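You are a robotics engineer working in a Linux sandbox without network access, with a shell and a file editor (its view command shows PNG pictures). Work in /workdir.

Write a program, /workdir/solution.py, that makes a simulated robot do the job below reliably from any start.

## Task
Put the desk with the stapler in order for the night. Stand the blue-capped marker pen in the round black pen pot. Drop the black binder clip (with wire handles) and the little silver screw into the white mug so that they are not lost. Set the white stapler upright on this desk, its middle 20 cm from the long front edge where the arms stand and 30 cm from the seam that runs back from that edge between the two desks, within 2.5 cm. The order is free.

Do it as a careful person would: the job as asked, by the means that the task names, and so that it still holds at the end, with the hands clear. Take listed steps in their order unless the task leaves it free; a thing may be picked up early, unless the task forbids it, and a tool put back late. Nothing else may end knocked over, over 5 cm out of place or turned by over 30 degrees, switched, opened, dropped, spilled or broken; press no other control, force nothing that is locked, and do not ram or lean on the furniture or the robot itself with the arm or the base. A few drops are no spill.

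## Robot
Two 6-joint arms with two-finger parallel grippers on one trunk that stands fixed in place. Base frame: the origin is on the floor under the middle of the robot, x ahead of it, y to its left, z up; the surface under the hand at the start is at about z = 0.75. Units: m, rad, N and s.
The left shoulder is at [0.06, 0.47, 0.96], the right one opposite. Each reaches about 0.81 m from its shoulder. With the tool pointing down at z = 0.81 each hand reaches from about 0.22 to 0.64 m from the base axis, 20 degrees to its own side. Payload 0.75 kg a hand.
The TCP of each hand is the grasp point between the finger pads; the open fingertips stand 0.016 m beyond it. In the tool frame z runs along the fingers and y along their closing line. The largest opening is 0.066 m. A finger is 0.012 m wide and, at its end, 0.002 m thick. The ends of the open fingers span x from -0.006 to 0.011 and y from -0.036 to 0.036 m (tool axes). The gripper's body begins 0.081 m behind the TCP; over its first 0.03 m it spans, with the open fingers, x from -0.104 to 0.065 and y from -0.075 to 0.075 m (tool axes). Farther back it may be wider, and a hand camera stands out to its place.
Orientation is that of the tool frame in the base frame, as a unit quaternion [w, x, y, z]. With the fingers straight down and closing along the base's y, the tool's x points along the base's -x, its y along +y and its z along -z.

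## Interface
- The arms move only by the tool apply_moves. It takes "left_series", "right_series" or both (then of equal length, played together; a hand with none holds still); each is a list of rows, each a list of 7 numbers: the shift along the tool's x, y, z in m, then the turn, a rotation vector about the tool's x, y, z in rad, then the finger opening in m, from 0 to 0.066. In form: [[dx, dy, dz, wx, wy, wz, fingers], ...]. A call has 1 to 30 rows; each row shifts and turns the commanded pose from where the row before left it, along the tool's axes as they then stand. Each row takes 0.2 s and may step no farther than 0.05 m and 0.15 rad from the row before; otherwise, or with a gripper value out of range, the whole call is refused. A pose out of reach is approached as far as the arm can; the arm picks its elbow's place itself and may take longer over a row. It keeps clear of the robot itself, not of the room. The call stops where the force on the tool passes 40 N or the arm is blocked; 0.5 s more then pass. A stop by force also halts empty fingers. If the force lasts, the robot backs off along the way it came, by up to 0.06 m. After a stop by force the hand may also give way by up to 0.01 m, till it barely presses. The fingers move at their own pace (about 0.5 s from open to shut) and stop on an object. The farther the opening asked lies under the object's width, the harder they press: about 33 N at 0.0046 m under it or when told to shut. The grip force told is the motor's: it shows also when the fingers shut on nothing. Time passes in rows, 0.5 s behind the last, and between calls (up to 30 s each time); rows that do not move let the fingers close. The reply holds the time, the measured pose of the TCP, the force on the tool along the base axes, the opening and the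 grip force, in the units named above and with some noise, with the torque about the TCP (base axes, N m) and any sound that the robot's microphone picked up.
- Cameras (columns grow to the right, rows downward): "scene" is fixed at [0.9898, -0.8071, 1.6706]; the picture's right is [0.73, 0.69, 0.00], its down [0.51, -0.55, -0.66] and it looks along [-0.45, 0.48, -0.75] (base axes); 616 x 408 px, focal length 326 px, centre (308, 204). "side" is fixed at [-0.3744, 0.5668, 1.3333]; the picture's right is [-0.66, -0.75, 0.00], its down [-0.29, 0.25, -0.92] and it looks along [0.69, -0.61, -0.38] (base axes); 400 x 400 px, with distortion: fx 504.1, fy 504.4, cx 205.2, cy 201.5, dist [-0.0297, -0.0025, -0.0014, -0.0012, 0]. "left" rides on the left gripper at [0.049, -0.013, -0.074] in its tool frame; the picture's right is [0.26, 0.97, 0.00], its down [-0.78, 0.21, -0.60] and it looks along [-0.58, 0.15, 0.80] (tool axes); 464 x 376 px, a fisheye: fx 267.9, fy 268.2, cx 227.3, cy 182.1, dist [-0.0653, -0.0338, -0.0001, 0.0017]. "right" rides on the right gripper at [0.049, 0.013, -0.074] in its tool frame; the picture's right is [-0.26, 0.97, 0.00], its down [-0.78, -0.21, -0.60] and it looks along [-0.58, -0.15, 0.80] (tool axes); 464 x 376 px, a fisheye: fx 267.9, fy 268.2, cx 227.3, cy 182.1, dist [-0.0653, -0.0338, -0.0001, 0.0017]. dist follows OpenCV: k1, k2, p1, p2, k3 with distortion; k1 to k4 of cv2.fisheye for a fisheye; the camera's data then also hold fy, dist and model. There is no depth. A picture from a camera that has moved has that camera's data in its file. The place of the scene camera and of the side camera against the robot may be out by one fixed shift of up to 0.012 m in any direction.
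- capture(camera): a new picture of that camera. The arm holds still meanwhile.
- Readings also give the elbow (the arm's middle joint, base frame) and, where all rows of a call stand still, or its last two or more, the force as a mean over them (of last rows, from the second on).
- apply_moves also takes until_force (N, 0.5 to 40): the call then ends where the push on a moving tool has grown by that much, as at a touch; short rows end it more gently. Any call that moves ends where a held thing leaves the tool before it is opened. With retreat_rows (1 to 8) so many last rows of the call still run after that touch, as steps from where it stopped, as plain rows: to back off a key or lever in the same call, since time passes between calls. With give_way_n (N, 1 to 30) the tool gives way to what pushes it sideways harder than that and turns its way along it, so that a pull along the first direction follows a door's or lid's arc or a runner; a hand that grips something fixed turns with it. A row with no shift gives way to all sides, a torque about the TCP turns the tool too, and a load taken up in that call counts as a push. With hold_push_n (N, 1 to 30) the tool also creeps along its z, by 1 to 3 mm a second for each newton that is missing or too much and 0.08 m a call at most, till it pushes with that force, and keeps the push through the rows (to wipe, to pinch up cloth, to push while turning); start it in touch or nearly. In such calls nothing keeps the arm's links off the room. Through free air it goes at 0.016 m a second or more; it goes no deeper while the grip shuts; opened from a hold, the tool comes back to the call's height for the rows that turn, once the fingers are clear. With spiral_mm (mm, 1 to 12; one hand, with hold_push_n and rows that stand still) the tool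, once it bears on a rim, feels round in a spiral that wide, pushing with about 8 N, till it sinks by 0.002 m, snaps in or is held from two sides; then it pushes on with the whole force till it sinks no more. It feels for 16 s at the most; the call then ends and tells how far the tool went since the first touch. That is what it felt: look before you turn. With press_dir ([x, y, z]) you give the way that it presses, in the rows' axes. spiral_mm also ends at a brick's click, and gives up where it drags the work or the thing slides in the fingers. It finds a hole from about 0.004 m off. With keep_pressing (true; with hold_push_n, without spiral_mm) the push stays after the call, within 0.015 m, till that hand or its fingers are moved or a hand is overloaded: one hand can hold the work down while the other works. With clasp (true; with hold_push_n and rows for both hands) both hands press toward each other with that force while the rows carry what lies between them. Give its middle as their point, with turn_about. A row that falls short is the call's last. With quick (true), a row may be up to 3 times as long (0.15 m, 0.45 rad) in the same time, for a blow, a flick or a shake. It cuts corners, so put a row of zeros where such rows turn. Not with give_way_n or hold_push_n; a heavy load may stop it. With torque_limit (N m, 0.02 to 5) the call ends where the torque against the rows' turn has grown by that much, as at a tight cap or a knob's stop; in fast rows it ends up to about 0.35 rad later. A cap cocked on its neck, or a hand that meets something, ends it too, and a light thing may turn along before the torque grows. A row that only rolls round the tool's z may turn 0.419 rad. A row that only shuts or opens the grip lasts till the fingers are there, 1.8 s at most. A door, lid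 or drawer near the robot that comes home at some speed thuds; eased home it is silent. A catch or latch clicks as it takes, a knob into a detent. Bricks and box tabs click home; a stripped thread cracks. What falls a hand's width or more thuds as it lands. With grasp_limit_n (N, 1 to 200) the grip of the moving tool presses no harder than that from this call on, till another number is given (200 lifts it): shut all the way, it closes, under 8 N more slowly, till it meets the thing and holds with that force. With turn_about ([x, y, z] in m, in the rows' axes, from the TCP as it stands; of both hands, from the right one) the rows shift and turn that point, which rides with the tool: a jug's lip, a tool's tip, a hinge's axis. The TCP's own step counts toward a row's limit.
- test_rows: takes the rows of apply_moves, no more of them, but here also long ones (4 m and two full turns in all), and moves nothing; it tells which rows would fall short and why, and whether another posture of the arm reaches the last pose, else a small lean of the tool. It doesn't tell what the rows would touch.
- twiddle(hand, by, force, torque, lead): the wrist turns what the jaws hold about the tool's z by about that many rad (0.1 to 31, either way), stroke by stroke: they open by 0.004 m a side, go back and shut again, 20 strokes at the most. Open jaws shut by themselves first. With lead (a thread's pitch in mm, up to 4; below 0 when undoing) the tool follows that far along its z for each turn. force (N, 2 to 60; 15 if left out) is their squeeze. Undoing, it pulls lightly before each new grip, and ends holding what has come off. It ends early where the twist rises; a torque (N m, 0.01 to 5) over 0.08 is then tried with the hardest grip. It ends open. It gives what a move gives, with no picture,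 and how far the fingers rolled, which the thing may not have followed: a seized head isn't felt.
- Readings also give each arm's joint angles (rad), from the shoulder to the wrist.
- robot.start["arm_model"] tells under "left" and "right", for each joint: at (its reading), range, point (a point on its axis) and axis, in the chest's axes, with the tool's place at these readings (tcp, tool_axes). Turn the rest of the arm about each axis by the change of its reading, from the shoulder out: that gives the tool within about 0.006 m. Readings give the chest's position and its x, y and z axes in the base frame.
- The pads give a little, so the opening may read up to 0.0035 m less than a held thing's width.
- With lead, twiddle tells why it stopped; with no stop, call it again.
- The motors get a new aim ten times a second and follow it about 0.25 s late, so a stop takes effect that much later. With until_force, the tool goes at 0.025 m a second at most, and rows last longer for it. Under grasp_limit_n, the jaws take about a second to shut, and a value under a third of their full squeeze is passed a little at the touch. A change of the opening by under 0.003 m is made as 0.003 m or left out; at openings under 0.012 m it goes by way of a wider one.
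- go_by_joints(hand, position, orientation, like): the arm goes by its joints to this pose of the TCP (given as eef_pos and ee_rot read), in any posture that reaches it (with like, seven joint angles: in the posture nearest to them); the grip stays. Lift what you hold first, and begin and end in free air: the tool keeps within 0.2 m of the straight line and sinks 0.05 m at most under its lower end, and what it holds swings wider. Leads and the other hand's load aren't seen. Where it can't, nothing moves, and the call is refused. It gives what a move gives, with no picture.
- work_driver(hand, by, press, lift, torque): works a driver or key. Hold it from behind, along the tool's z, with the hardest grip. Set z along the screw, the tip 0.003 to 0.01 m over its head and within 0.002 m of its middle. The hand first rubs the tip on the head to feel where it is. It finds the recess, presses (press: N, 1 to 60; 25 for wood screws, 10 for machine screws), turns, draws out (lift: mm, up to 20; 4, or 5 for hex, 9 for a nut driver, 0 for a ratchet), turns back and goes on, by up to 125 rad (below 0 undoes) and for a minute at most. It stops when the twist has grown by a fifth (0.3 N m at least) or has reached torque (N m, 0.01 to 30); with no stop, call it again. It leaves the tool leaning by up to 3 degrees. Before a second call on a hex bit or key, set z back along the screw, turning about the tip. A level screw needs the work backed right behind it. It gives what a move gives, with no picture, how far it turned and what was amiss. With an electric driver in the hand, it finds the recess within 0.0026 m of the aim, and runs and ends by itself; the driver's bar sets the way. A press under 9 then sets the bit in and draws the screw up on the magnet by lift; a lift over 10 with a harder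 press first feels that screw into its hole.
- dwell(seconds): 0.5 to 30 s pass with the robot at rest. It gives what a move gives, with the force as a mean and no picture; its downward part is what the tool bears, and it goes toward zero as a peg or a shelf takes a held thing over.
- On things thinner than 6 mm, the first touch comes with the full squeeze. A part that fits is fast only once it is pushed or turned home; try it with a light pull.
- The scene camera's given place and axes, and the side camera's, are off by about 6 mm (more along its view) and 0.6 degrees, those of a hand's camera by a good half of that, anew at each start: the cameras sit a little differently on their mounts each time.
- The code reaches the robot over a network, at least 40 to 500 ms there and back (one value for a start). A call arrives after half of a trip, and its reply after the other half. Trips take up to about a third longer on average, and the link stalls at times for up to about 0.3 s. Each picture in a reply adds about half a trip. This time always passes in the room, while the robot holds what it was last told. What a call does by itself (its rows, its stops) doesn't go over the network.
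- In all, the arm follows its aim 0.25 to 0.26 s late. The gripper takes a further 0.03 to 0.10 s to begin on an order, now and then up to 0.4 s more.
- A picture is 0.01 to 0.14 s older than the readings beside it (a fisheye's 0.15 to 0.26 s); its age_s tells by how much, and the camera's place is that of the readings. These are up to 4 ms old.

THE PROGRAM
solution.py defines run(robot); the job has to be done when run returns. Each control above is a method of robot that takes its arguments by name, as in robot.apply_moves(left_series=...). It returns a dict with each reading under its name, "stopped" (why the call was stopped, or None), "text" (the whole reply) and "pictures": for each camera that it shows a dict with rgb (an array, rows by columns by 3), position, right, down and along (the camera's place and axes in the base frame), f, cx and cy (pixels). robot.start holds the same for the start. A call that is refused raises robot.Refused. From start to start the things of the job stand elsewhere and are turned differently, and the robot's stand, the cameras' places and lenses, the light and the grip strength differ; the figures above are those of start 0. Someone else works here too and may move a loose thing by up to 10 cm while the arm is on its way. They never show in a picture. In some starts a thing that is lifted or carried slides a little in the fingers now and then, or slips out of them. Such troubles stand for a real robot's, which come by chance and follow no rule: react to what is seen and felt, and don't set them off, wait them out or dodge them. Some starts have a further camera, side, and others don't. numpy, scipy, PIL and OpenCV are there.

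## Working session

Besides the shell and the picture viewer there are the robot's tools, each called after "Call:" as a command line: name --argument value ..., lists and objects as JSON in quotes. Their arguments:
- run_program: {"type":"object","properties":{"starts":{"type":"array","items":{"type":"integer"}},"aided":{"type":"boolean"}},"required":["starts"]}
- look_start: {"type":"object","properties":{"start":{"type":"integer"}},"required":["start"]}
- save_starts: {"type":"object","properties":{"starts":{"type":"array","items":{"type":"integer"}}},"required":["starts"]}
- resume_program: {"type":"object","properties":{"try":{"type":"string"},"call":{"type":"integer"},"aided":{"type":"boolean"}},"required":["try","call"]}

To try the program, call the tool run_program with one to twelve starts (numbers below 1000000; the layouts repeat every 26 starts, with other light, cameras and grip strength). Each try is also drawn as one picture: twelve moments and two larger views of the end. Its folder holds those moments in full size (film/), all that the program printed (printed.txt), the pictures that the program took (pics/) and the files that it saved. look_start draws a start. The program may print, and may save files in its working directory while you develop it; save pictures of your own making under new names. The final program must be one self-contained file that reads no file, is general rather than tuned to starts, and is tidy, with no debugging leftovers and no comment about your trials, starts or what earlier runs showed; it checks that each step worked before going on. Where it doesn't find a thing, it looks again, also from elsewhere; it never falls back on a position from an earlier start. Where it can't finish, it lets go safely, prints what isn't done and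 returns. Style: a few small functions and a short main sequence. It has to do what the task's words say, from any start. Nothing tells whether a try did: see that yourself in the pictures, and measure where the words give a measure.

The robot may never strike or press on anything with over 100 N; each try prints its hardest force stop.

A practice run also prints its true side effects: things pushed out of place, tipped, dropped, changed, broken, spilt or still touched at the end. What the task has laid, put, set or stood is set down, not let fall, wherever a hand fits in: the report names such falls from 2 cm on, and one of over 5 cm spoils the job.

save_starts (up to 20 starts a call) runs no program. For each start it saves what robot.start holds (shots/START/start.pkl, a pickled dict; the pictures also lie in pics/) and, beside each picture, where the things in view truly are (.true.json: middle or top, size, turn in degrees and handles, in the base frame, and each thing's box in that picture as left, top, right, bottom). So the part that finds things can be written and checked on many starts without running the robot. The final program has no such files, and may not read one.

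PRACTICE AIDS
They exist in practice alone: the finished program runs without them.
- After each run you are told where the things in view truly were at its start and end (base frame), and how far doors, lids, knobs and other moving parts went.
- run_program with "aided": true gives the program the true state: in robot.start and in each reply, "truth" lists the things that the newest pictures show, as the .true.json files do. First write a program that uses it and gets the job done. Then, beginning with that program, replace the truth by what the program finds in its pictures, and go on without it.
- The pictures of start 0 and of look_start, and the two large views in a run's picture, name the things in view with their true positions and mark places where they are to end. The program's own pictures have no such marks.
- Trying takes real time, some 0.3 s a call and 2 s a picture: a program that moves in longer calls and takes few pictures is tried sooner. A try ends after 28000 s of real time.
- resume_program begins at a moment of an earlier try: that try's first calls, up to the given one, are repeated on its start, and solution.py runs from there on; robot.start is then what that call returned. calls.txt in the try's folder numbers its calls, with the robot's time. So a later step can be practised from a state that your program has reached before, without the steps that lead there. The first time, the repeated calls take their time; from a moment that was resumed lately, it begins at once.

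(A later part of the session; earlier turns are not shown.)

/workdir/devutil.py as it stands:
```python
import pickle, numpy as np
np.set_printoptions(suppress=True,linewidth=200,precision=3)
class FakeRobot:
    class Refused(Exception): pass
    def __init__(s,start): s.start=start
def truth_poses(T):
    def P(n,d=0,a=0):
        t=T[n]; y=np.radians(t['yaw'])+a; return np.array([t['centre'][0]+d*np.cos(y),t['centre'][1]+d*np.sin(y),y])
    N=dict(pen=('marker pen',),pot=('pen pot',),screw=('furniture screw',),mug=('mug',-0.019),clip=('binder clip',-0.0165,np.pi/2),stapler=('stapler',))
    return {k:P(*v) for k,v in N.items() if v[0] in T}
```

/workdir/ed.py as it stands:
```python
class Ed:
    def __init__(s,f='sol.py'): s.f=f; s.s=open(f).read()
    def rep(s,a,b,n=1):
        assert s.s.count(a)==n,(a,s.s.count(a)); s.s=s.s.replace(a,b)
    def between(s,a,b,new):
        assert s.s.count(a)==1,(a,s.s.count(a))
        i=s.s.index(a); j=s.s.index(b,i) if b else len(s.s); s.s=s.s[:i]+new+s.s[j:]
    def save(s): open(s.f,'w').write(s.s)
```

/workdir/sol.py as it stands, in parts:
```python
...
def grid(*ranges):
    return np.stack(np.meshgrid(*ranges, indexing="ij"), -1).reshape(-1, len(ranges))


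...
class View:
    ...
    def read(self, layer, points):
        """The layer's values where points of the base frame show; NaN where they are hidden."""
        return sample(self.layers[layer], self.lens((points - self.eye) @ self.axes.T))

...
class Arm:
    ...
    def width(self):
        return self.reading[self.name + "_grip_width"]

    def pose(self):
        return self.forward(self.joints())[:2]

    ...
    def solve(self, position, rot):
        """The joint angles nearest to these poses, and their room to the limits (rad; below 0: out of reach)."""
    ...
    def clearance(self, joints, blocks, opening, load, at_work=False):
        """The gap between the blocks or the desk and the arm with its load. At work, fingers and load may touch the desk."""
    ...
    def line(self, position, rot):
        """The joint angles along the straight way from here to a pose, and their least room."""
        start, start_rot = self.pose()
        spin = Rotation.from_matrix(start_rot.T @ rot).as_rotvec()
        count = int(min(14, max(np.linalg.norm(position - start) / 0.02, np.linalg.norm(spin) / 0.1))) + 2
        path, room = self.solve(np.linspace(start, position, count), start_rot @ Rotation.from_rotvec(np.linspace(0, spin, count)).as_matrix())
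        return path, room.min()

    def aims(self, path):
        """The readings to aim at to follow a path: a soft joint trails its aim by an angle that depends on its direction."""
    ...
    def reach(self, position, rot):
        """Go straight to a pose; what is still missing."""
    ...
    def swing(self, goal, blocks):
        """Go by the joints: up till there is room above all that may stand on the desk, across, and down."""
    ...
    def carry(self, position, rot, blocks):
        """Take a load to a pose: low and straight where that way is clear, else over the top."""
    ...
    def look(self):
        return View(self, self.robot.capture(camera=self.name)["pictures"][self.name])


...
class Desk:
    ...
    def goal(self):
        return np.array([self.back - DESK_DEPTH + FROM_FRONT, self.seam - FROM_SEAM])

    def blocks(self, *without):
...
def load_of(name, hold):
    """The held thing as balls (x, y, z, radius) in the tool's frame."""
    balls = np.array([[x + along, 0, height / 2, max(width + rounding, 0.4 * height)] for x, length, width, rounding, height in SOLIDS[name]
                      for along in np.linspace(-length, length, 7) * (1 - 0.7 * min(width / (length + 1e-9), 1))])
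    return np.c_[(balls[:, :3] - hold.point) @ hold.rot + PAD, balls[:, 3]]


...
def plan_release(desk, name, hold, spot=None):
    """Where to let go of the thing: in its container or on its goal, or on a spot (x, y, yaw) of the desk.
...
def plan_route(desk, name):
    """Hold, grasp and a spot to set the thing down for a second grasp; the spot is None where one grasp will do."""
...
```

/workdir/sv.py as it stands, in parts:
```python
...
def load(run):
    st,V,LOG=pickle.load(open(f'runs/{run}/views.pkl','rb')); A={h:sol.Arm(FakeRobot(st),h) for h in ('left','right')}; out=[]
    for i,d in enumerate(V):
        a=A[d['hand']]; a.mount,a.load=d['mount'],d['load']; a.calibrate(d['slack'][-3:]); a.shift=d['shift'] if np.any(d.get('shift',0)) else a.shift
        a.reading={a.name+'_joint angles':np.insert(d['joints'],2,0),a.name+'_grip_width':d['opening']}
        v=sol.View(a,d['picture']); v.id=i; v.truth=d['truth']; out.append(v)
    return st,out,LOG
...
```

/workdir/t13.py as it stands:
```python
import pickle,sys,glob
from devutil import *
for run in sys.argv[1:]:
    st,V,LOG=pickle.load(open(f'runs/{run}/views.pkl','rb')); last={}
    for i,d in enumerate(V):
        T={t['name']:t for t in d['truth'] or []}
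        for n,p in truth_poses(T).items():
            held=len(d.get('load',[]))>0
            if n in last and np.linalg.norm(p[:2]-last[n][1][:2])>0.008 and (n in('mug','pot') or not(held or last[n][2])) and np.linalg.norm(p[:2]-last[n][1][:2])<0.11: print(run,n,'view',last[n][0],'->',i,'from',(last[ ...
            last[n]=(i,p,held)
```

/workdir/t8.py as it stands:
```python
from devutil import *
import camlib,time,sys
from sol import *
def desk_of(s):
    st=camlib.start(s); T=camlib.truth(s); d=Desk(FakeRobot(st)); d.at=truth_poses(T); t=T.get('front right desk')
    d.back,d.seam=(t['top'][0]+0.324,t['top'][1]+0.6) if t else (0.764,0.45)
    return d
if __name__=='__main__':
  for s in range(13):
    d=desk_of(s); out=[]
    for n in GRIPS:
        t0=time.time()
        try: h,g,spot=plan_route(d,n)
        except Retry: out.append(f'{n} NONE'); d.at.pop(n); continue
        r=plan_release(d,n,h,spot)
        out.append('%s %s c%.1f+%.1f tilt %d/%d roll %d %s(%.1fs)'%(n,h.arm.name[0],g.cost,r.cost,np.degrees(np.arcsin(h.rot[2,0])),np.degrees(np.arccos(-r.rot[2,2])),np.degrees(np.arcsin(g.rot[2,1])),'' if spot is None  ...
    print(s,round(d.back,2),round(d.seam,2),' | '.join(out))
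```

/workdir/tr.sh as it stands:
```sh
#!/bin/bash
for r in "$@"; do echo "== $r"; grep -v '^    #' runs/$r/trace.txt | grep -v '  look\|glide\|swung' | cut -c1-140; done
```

Call:
run_program --starts '[11,36,38,27,35,28]' --aided true

```text
start 11: the program ran to its end; ended at 519 s after 318 calls; force stops 0; side effects: none; picture: runs/016_start11/film.png
truly, at the start (base frame, m): marker pen middle [0.261, -0.133, 0.759], turned -44.0 degrees; pen pot middle [0.644, -0.059, 0.799], turned 114.0 degrees; furniture screw middle [0.241, 0.392, 0.756], turned -69.0 degrees; mug middle [0.509, 0.261, 0.797], turned 63.0 degrees; binder clip middle [0.462, 0.062, 0.758], turned -119.0 degrees; stapler middle [0.624, 0.157, 0.763], turned -81.0 degrees; front right desk top [0.44, -0.15, 0.75], turned -90.0 degrees; stapler arm middle [0.624, 0.156, 0.792], turned to 0.0 degrees (shut 0.0, open 7.0); ball head thumb screw middle [0.696, 0.189, 0.768], turned to 0.0 degrees (shut 0.0, open 180.0); camera ball head middle [0.694, 0.161, 0.767], turned -90.0 degrees
truly, at the end (base frame, m): marker pen middle [0.654, -0.053, 0.822], turned -62.0 degrees; pen pot middle [0.644, -0.059, 0.799], turned 114.0 degrees; furniture screw middle [0.481, 0.263, 0.762], turned -134.0 degrees; mug middle [0.509, 0.261, 0.797], turned 63.0 degrees; binder clip middle [0.494, 0.244, 0.787], turned -50.0 degrees; stapler middle [0.344, 0.153, 0.763], turned -180.0 degrees; front right desk top [0.44, -0.15, 0.75], turned -90.0 degrees
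truly, parts that move: stapler arm turns from 0 (shut) to 7 (open) degrees: 0 at the start, 0 to 0 on the way, 0 at the end; ball head thumb screw turns from 0 (shut) to 180 (open) degrees: 0 at the start, 0 to 0 on the way, 0 at the end; staple magazine turns from 0 (shut) to 6 (open) degrees: -0 at the start, -0 to -0 on the way, -0 at the end; phone stand cradle turns from 0 (shut) to 50 (open) degrees: 0 at the start, 0 to 0 on the way, 0 at the end; ball head camera plate turns from 0 (shut) to 120 (open) degrees: -0 at the start, -0 to -0 on the way, -0 at the end; clamp jaw slides from 0 (shut) to 32 (open) mm: -0 at the start, -0 to -0 on the way, -0 at the end

start 36: the program ran to its end; ended at 372 s after 314 calls; force stops 0; side effects: none; picture: runs/016_start36/film.png
truly, at the start (base frame, m): marker pen middle [0.244, 0.085, 0.759], turned 109.0 degrees; pen pot middle [0.355, -0.097, 0.799], turned -71.0 degrees; furniture screw middle [0.355, 0.335, 0.756], turned -66.0 degrees; mug middle [0.451, 0.238, 0.797], turned 171.0 degrees; binder clip middle [0.554, 0.082, 0.758], turned 103.0 degrees; stapler middle [0.57, 0.238, 0.763], turned -81.0 degrees; front right desk top [0.39, -0.15, 0.75], turned -90.0 degrees; stapler arm middle [0.57, 0.237, 0.792], turned to 0.0 degrees (shut 0.0, open 7.0); staple magazine middle [0.569, 0.24, 0.771], turned to -0.0 degrees (shut 0.0, open 6.0); phone stand cradle middle [0.658, 0.062, 0.787], turned to 0.0 degrees (shut 0.0, open 50.0)
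truly, at the end (base frame, m): marker pen middle [0.357, -0.1, 0.822], turned -42.0 degrees; pen pot middle [0.355, -0.097, 0.799], turned -71.0 degrees; furniture screw middle [0.467, 0.231, 0.762], turned -53.0 degrees; mug middle [0.451, 0.238, 0.797], turned 171.0 degrees; binder clip middle [0.466, 0.235, 0.774], turned 103.0 degrees; stapler middle [0.285, 0.152, 0.763], turned -180.0 degrees; front right desk top [0.39, -0.15, 0.75], turned -90.0 degrees
truly, parts that move: stapler arm turns from 0 (shut) to 7 (open) degrees: 0 at the start, 0 to 0 on the way, 0 at the end; staple magazine turns from 0 (shut) to 6 (open) degrees: -0 at the start, -0 to -0 on the way, -0 at the end; phone stand cradle turns from 0 (shut) to 50 (open) degrees: 0 at the start, 0 to 0 on the way, 0 at the end; ball head thumb screw turns from 0 (shut) to 180 (open) degrees: 0 at the start, 0 to 0 on the way, 0 at the end; ball head camera plate turns from 0 (shut) to 120 (open) degrees: -0 at the start, -0 to -0 on the way, -0 at the end; clamp jaw slides from 0 (shut) to 32 (open) mm: -0 at the start, -0 to -0 on the way, -0 at the end

start 38: the program ran to its end; ended at 476 s after 317 calls; force stops 0; side effects: none; picture: runs/016_start38/film.png
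truly, at the start (base frame, m): marker pen middle [0.227, 0.06, 0.759], turned -107.0 degrees; pen pot middle [0.482, -0.15, 0.799], turned -21.0 degrees; furniture screw middle [0.425, 0.183, 0.756], turned -53.0 degrees; mug middle [0.523, 0.402, 0.797], turned 120.0 degrees; binder clip middle [0.453, 0.098, 0.758], turned -71.0 degrees; stapler middle [0.624, 0.073, 0.763], turned -81.0 degrees; front right desk top [0.44, -0.15, 0.75], turned -90.0 degrees; stapler arm middle [0.624, 0.072, 0.792], turned to 0.0 degrees (shut 0.0, open 7.0); staple magazine middle [0.623, 0.075, 0.771], turned to -0.0 degrees (shut 0.0, open 6.0); phone stand cradle middle [0.708, 0.062, 0.787], turned to 0.0 degrees (shut 0.0, open 50.0)
truly, at the end (base frame, m): marker pen middle [0.486, -0.165, 0.822], turned 18.0 degrees; pen pot middle [0.482, -0.15, 0.799], turned -21.0 degrees; furniture screw middle [0.543, 0.365, 0.763], turned -133.0 degrees; mug middle [0.523, 0.403, 0.797], turned 120.0 degrees; binder clip middle [0.543, 0.387, 0.782], turned 7.0 degrees; stapler middle [0.345, 0.149, 0.763], turned -149.0 degrees; front right desk top [0.44, -0.15, 0.75], turned -90.0 degrees
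truly, parts that move: stapler arm turns from 0 (shut) to 7 (open) degrees: 0 at the start, 0 to 0 on the way, 0 at the end; staple magazine turns from 0 (shut) to 6 (open) degrees: -0 at the start, -0 to -0 on the way, -0 at the end; phone stand cradle turns from 0 (shut) to 50 (open) degrees: 0 at the start, 0 to 0 on the way, 0 at the end; ball head thumb screw turns from 0 (shut) to 180 (open) degrees: 0 at the start, 0 to 0 on the way, 0 at the end; ball head camera plate turns from 0 (shut) to 120 (open) degrees: -0 at the start, -0 to -0 on the way, -0 at the end; clamp jaw slides from 0 (shut) to 32 (open) mm: -0 at the start, -0 to -0 on the way, -0 at the end

start 27: the program ran to its end; ended at 466 s after 373 calls; force stops 0; side effects: none; picture: runs/016_start27/film.png
truly, at the start (base frame, m): marker pen middle [0.261, -0.16, 0.759], turned -125.0 degrees; pen pot middle [0.479, -0.148, 0.799], turned 90.0 degrees; furniture screw middle [0.404, 0.201, 0.756], turned -28.0 degrees; mug middle [0.576, 0.278, 0.797], turned -12.0 degrees; binder clip middle [0.462, 0.131, 0.758], turned -125.0 degrees; stapler middle [0.617, 0.092, 0.763], turned -81.0 degrees; front right desk top [0.44, -0.15, 0.75], turned -90.0 degrees; stapler arm middle [0.617, 0.091, 0.792], turned to 0.0 degrees (shut 0.0, open 7.0); ball head thumb screw middle [0.696, 0.19, 0.768], turned to 0.0 degrees (shut 0.0, open 180.0); camera ball head middle [0.693, 0.161, 0.767], turned -90.0 degrees; ball head camera plate middle [0.717, 0.142, 0.767], turned to -0.0 degrees (shut 0.0, open 120.0); phone stand cradle middle [0.708, 0.062, 0.787], turned to 0.0 degrees (shut 0.0, open 50.0)
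truly, at the end (base frame, m): marker pen middle [0.48, -0.139, 0.822], turned -26.0 degrees; pen pot middle [0.479, -0.148, 0.799], turned 90.0 degrees; furniture screw middle [0.535, 0.295, 0.762], turned -141.0 degrees; mug middle [0.576, 0.278, 0.797], turned -12.0 degrees; binder clip middle [0.55, 0.289, 0.782], turned -155.0 degrees; stapler middle [0.351, 0.151, 0.763], turned -149.0 degrees; front right desk top [0.44, -0.15, 0.75], turned -90.0 degrees
truly, parts that move: stapler arm turns from 0 (shut) to 7 (open) degrees: 0 at the start, 0 to 0 on the way, -0 at the end; ball head thumb screw turns from 0 (shut) to 180 (open) degrees: 0 at the start, 0 to 0 on the way, 0 at the end; ball head camera plate turns from 0 (shut) to 120 (open) degrees: -0 at the start, -0 to -0 on the way, -0 at the end; phone stand cradle turns from 0 (shut) to 50 (open) degrees: 0 at the start, 0 to 0 on the way, 0 at the end; clamp jaw slides from 0 (shut) to 32 (open) mm: -0 at the start, -0 to -0 on the way, -0 at the end; staple magazine turns from 0 (shut) to 6 (open) degrees: -0 at the start, -0 to -0 on the way, -0 at the end
the pen is not where it was

start 35: the program ran to its end; ended at 430 s after 325 calls; force stops 0; side effects: none; picture: runs/016_start35/film.png
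truly, at the start (base frame, m): marker pen middle [0.36, -0.138, 0.759], turned -86.0 degrees; pen pot middle [0.557, -0.024, 0.799], turned -68.0 degrees; furniture screw middle [0.404, 0.309, 0.756], turned 62.0 degrees; mug middle [0.543, 0.41, 0.797], turned 163.0 degrees; binder clip middle [0.46, -0.02, 0.758], turned 95.0 degrees; stapler middle [0.672, 0.11, 0.763], turned -81.0 degrees; front right desk top [0.49, -0.15, 0.75], turned -90.0 degrees; stapler arm middle [0.672, 0.109, 0.792], turned to 0.0 degrees (shut 0.0, open 7.0); staple magazine middle [0.671, 0.112, 0.771], turned to -0.0 degrees (shut 0.0, open 6.0)
truly, at the end (base frame, m): marker pen middle [0.564, -0.021, 0.822], turned 39.0 degrees; pen pot middle [0.557, -0.024, 0.799], turned -68.0 degrees; furniture screw middle [0.561, 0.41, 0.762], turned 99.0 degrees; mug middle [0.543, 0.41, 0.797], turned 163.0 degrees; binder clip middle [0.561, 0.408, 0.774], turned -118.0 degrees; stapler middle [0.407, 0.152, 0.763], turned -151.0 degrees; front right desk top [0.49, -0.15, 0.75], turned -90.0 degrees
truly, parts that move: stapler arm turns from 0 (shut) to 7 (open) degrees: 0 at the start, 0 to 0 on the way, 0 at the end; staple magazine turns from 0 (shut) to 6 (open) degrees: -0 at the start, -0 to -0 on the way, -0 at the end; ball head thumb screw turns from 0 (shut) to 180 (open) degrees: 0 at the start, 0 to 0 on the way, 0 at the end; ball head camera plate turns from 0 (shut) to 120 (open) degrees: -0 at the start, -0 to -0 on the way, -0 at the end; phone stand cradle turns from 0 (shut) to 50 (open) degrees: 0 at the start, 0 to 0 on the way, 0 at the end; clamp jaw slides from 0 (shut) to 32 (open) mm: -0 at the start, -0 to -0 on the way, -0 at the end

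start 28: the program ran to its end; ended at 529 s after 379 calls; force stops 0; side effects: none; picture: runs/016_start28/film.png
truly, at the start (base frame, m): marker pen middle [0.288, -0.008, 0.759], turned 173.0 degrees; pen pot middle [0.471, -0.045, 0.799], turned -115.0 degrees; furniture screw middle [0.34, 0.217, 0.756], turned 18.0 degrees; mug middle [0.475, 0.374, 0.797], turned 43.0 degrees; binder clip middle [0.604, 0.079, 0.758], turned -160.0 degrees; stapler middle [0.667, 0.193, 0.763], turned -81.0 degrees; front right desk top [0.49, -0.15, 0.75], turned -90.0 degrees
truly, at the end (base frame, m): marker pen middle [0.476, -0.042, 0.822], turned 9.0 degrees; pen pot middle [0.472, -0.045, 0.799], turned -115.0 degrees; mug middle [0.475, 0.374, 0.797], turned 43.0 degrees; binder clip middle [0.469, 0.365, 0.765], turned -140.0 degrees; stapler middle [0.404, 0.147, 0.763], turned -135.0 degrees; front right desk top [0.49, -0.15, 0.75], turned -90.0 degrees
truly, parts that move: stapler arm turns from 0 (shut) to 7 (open) degrees: 0 at the start, 0 to 0.6 on the way, 0 at the end; staple magazine turns from 0 (shut) to 6 (open) degrees: -0 at the start, -0 to 6.5 on the way, -0 at the end; ball head thumb screw turns from 0 (shut) to 180 (open) degrees: 0 at the start, 0 to 0 on the way, 0 at the end; ball head camera plate turns from 0 (shut) to 120 (open) degrees: -0 at the start, -0 to -0 on the way, 0 at the end; phone stand cradle turns from 0 (shut) to 50 (open) degrees: 0 at the start, 0 to 0 on the way, 0 at the end; clamp jaw slides from 0 (shut) to 32 (open) mm: -0 at the start, -0 to -0 on the way, -0 at the end
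something is in the way above the stapler
```

```bash
cd /workdir && ./tr.sh 016_start28 | tail -24; grep -n -A42 'PLAN stapler' runs/016_start28/trace.txt | grep -v miss | head -30 | cut -c1-90; cat > t39.py <<'E'
import sys,re,pickle,numpy as np
from devutil import *
for r in sys.argv[1:]:
    st,V,LOG=pickle.load(open(f'runs/{r}/views.pkl','rb')); T=open(f'runs/{r}/trace.txt').read()
    s=list(map(int,re.findall(r'^seam \((\d+)\)',T,re.M)))[:4]
    desk=[t for d in V for t in d['truth'] or [] if t['name']=='front right desk']+[t for t in st.get('truth',[]) if t['name']=='front right desk']
    x,y=np.array(desk[0]['top'][:2])*1e3; l=[l for l in LOG if l['name']=='stapler'][-1]
    print(r.ljust(12),'seam err %d %d back err %d %d'%(s[0]-y-600,s[2]-y-600,s[1]-x-324,s[3]-x-324),'final find err',((l['pose']-l['truth'])[:2]*1e3).round(),'true off',(l['truth'][:2]*1e3-[x-90,y+300]).round(),'slack',np.degrees(V[0]['slack'][3:]).round(1))
E
python t39.py 013_start{2,5,6} $(ls runs | grep '^01[456]')
```

```text
  floor True
PUT_IN clip None
  find mug 31 1 -> (461,358) 0 deg score 0.89  err (0,-3) 0
  new 1385
PUT_AWAY clip True
  find stapler 32 3 -> (665,187) 279 deg score 0.91 next 0.30 err (-2,-6) 0
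PLAN stapler left cost 1.62 point (-10,0,17) tilt 32 roll -0 (661,205,771) None
  feel True off (3,6,17) herr (-0)
RETRY in pick something is in the way above the stapler
BACKED OFF
  find pot 36 12 -> (474,-42) 0 deg score 0.57 next 0.32 err (2,3) 0
  find mug 36 12 -> (462,359) 0 deg score 0.92 next 0.35 err (1,-2) 0
handle 43 43.0
  find stapler 36 12 -> (688,223) 281 deg score 0.81 next 0.52 err (0,-4) 1
  find stapler 48 3 -> (686,221) 281 deg score 0.87 next 0.22 err (-2,-6) 1
PLAN stapler left cost 2.07 point (-10,0,17) tilt 32 roll -8 (682,239,771) None
  feel False off (-1,-1,-1) herr (-0)
  feel True off (2,-0,18) herr (-0)
PICKED stapler w 32.0
  feel True off (2,-1,19) herr (-2)
SET_DOWN stapler None
  find stapler 52 3 -> (399,145) 224 deg score 0.55 next 0.19 err (-5,-2) -1
PUT_AWAY stapler True
end calls 379 clock 529.0 real 814
522:PLAN stapler left cost 1.62 point (-10,0,17) tilt 32 roll -0 (661,205,771) None
523-    #262 t357 go_by l n1 d(0,0,0) p (596,266,940) F (-18,4,-2) w 65.9  
524-    #263 t358 go_by l n1 d(0,0,0) p (646,255,899) F (-26,6,-1) w 65.9  
525-    #264 t359 go_by l n1 d(0,0,0) p (645,256,845) F (4,-1,5) w 65.9  
526-  swung to (646,251,845)
527-    #265 t361 apply l n3 d(0,0,0) p (645,256,844) F (0,0,5) w 51.9  
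528-  look 35 left
529-    #267 t362 apply l n2 d(4,-4,-4) p (646,257,845) F (-26,4,1) w 51.9  
531-  glide off (-0,2,-3)
532-    #268 t364 apply l n2 d(3,1,8) p (646,254,838) F (-23,6,3) w 51.9  
534-    #269 t365 apply l n2 d(1,-0,5) p (649,249,835) F (-23,7,2) w 51.9  
536-    #270 t366 apply l n2 d(3,1,5) p (650,245,832) F (-23,6,4) w 51.9  
538-    #271 t367 apply l n2 d(-0,2,6) p (651,241,828) F (-26,6,2) w 51.9  
540-    #272 t368 apply l n2 d(1,0,6) p (652,237,824) F (-26,7,1) w 51.9  
542-    #273 t369 apply l n2 d(1,0,6) p (654,233,820) F (-27,7,2) w 51.9  
544-    #274 t370 apply l n2 d(1,0,6) p (656,231,818) F (-27,7,4) w 51.9  
546-    #275 t372 apply l n2 d(2,1,6) p (658,225,817) F (-28,8,5) w 51.9  
548-    #276 t373 apply l n2 d(1,-0,6) p (660,222,815) F (-11,4,7) w 51.9  
550-    #277 t374 apply l n2 d(-2,2,6) p (660,220,810) F (-26,8,6) w 51.9  
552-    #278 t375 apply l n2 d(1,-0,6) p (662,216,810) F (-3,4,9) w 51.9  
554-    #279 t376 apply l n2 d(6,-4,-9) p (664,216,813) F (4,0,7) w 51.9  
556-  feel True off (3,6,17) herr (-0)
557-RETRY in pick something is in the way above the stapler
558-    #280 t378 apply l n3 d(0,0,0) p (664,214,813) F (14,-3,6) w 64.0  
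559-    #281 t380 apply l n8 d(62,-15,-92) p (665,216,888) F (-1,-1,-8) w 64.0  
561-    #282 t382 apply l n3 d(0,0,0) p (665,216,888) F (-2,-0,-8) w 64.0  
562-    #283 t383 apply r n3 d(0,0,0) p (277,-479,1134) F (9,1,8) w 65.5  
563-BACKED OFF
564-    #284 t384 go_by l n1 d(0,0,0) p (666,216,934) F (-4,1,-8) w 64.0  
--
013_start2   seam err -2 -1 back err -5 6 final find err [-6. -5.] true off [6. 0.] slack [ 1.9  2.8 -4.1]
013_start5   seam err -4 -2 back err -2 4 final find err [-7. -4.] true off [7. 3.] slack [ 3.6  3.1 -1.7]
013_start6   seam err 4 3 back err 0 -4 final find err [4. 1.] true off [-6.  2.] slack [-1.8 -0.7  2.2]
014_start3   seam err 2 2 back err -4 -4 final find err [1. 2.] true off [-6.  2.] slack [-1.1  0.1 -0.4]
014_start6   seam err 2 2 back err 0 -3 final find err [-1. -0.] true off [-5.  1.] slack [-1.8 -1.   2.2]
014_start7   seam err -3 -4 back err -1 2 final find err [-2. -6.] true off [3. 0.] slack [1.2 3.3 2. ]
014_start8   seam err 0 0 back err -4 0 final find err [-4. -1.] true off [2. 2.] slack [0.2 2.3 0.6]
015_start0   seam err 3 -1 back err -8 -7 final find err [ 3. -0.] true off [-10.   0.] slack [-5.   1.  -0.8]
015_start10  seam err 8 0 back err -11 -9 final find err [ 3. -4.] true off [-12.   3.] slack [-7.8 -0.1 -3.5]
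015_start11  seam err 5 5 back err -2 -4 final find err [-1.  5.] true off [-7.  3.] slack [ 0.7 -2.4  2. ]
015_start12  seam err 5 -1 back err -12 -8 final find err [-1.  2.] true off [-12.  -1.] slack [-2.7  2.9  0.7]
016_start11  seam err 5 4 back err 2 -2 final find err [0. 5.] true off [-6.  3.] slack [ 0.5 -2.6  2. ]
016_start27  seam err 4 4 back err -3 0 final find err [1. 5.] true off [1. 1.] slack [-1.1 -1.4  1.3]
016_start28  seam err -3 -4 back err -4 2 final find err [-5. -2.] true off [ 4. -3.] slack [ 1.5  2.6 -4.2]
016_start35  seam err -2 0 back err -2 3 final find err [-8.  1.] true off [7. 2.] slack [3.2 1.5 1.1]
016_start36  seam err 9 -1 back err -13 -9 final find err [ 3. -2.] true off [-15.   2.] slack [-7.8  0.2 -3.4]
016_start38  seam err -1 -1 back err -3 -4 final find err [-1. -3.] true off [-5. -1.] slack [-2.4  1.4  0.8]
```

```bash
cd /workdir && python t13.py $(ls runs | grep '^01[456]') | cut -c1-130; for r in $(ls runs | grep '^01[456]'); do echo -n "$r:$(sed -n '/PICKED stapler/,/SET_DOWN/p' runs/$r/trace.txt | grep -c swung) "; done; echo; grep -c 'left the tool' runs/01[456]*/trace.txt | grep -v ':0'; cat > t40.py <<'E'
import sys,pickle,numpy as np
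for r in sys.argv[1:]:
    T=open(f'runs/{r}/trace.txt').read(); print(r,[l[2:] for l in T.split('\n') if l.startswith('  new')],end=' | ')
E
python t40.py $(ls runs | grep '^01[56]') | sed "s/'new //g; s/'//g"
```

```text
014_start8 pen view 15 -> 16 from [354.  -6.] [62. -8.  0.] cam [0.22 0.04 0.91] [0.25 0.04 0.85]
015_start0 mug view 12 -> 13 from [347. 224.] [87. 45. -1.] cam [0.67 0.43 1.  ] [0.27 0.41 0.99]
015_start11 clip view 57 -> 58 from [448.  70.] [13. 80. -5.] cam [0.39 0.1  0.92] [0.4  0.08 0.86]
016_start27 pen view 15 -> 16 from [ 261. -160.] [  1. -93.   2.] cam [ 0.37 -0.02  0.88] [ 0.35 -0.06  0.84]
016_start28 stapler view 35 -> 36 from [667. 193.] [21. 34.  1.] cam [0.66 0.26 0.93] [0.25 0.36 1.12]
014_start3:0 014_start6:1 014_start7:0 014_start8:0 015_start0:0 015_start10:1 015_start11:1 015_start12:18 016_start11:1 016_start27:1 016_start28:0 016_start35:0 016_start36:1 016_start38:0 
015_start0 [524, 139, 1232] | 015_start10 [568, 202, 1040] | 015_start11 [222, 1002] | 015_start12 [555, 121, 1056] | 016_start11 [604, 94, 816] | 016_start27 [600, 127, 999] | 016_start28 [550, 76, 1385] | 016_start35 [605, 120, 1183] | 016_start36 [510, 73, 1173] | 016_start38 [438, 97, 1415] | 
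```

```bash
cd /workdir && cat > e4.py <<'E'
from ed import Ed
e=Ed()
e.rep('''def wrap(angle):''','''def blend(first, last, shares):
    """Orientations on the shortest turn from one to another."""
    return first @ Rotation.from_rotvec(np.outer(shares, Rotation.from_matrix(first.T @ last).as_rotvec())).as_matrix()


def wrap(angle):''')
e.between('    def line(self, position, rot):','    def aims(','''    def line(self, position, rot):
        """The joint angles along the straight way from here to a pose."""
        start, start_rot = self.pose()
        angle = Rotation.from_matrix(start_rot.T @ rot).magnitude()
        count = int(min(14, max(np.linalg.norm(position - start) / 0.02, angle / 0.1))) + 2
        return self.solve(np.linspace(start, position, count), blend(start_rot, rot, np.linspace(0, 1, count)))[0]

''')
e.rep("self.aims(self.line(position, rot)[0])","self.aims(self.line(position, rot))")
e.between('    def carry(self, position, rot, blocks):','    def look(self)','''    def carry(self, position, rot, blocks):
        """Take a load to a pose: low, by the shortest clear way round what stands on the desk, or else over the top."""
        start, start_rot = self.pose()
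        vias = (start + position) / 2 + grid(*[np.linspace(-0.2, 0.2, 11)] * 2, [0, 0.02])
        points = np.concatenate([np.linspace(start, vias, 12, False, axis=1), np.linspace(vias, position, 13, axis=1)], 1)
        rots = blend(start_rot, rot, np.linspace(0, 1, 25))
        paths, room = self.solve(points, rots)
        gaps = self.clearance(paths, blocks, self.width(), self.load, at_work=True)
        out, left = np.linalg.norm(points - start, axis=-1), np.linalg.norm(points - position, axis=-1)
        needed = np.minimum(gaps[:, :1] + 0.2 * out, gaps[:, -1:] + 0.2 * left).clip(None, 0.035) - 0.005
        clear = ((room > 0) & (gaps > needed)).all(1) & (abs(np.diff(paths, axis=1)).max((1, 2)) < 0.2)
        if clear.any():
            self.reach(vias[np.where(clear, (out ** 2 + left ** 2)[:, 12], np.inf).argmin()], rots[12])
            self.reach(position, rot)
        else:
            self.swing(paths[0, -1], blocks)

''')
e.rep("desk.goal()) < 0.012","desk.goal()) < 0.01")
e.save()
E
python e4.py && cat > t41.py <<'E'
from t8 import *
for s in range(13):
    d=desk_of(s)
    for n in ('pen','screw','clip'): d.at.pop(n)
    h,g,spot=plan_route(d,'stapler'); a=h.arm; d.at.pop('stapler'); a.load=load_of('stapler',h)
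    a.reading={'left_joint angles':np.insert(a.solve(g.stops[1],g.rot)[0],2,0),'left_grip_width':0.031}
    r=plan_release(d,'stapler',h,spot); out=[]
    a.reach=lambda p,rot: out.append((p*1e3).round()); a.swing=lambda *k: out.append('SWING')
    t0=time.time(); a.carry(r.stops[1],r.rot,d.blocks()); print(s,(g.stops[1]*1e3).round(),*out,'mug',(d.at['mug'][:2]*1e3).round(),'%.1fs'%(time.time()-t0))
E
python t41.py
```

```text
0 [583.  94. 796.] [450.  95. 796.] [318.  95. 796.] mug [347. 224.] 0.1s
1 [615. 102. 801.] [487.  88. 801.] [359. 155. 801.] mug [557. 282.] 0.1s
2 [664. 211. 796.] [538. 187. 796.] [413. 163. 796.] mug [461. 361.] 0.1s
3 [618. 225. 797.] [492. 217. 797.] [365. 209. 797.] mug [398. 424.] 0.1s
4 [620. 188. 797.] [494. 196. 797.] [367. 205. 797.] mug [482. 451.] 0.1s
5 [616. 116. 796.] [491. 138. 796.] [366. 159. 796.] mug [564. 390.] 0.1s
6 [569. 153. 797.] [442.  76. 797.] [315. 159. 797.] mug [451. 311.] 0.1s
7 [614. 211. 797.] [490. 210. 797.] [365. 209. 797.] mug [359. 375.] 0.1s
8 [632. 144. 796.] SWING mug [393. 303.] 0.1s
9 [668. 128. 798.] [542. 184. 797.] [416. 159. 796.] mug [561. 404.] 0.1s
10 [567. 256. 796.] SWING mug [470. 235.] 0.1s
11 [621. 175. 797.] SWING mug [500. 244.] 0.1s
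12 [619.  91. 796.] [494. 123. 796.] [368. 155. 796.] mug [532. 387.] 0.1s
```

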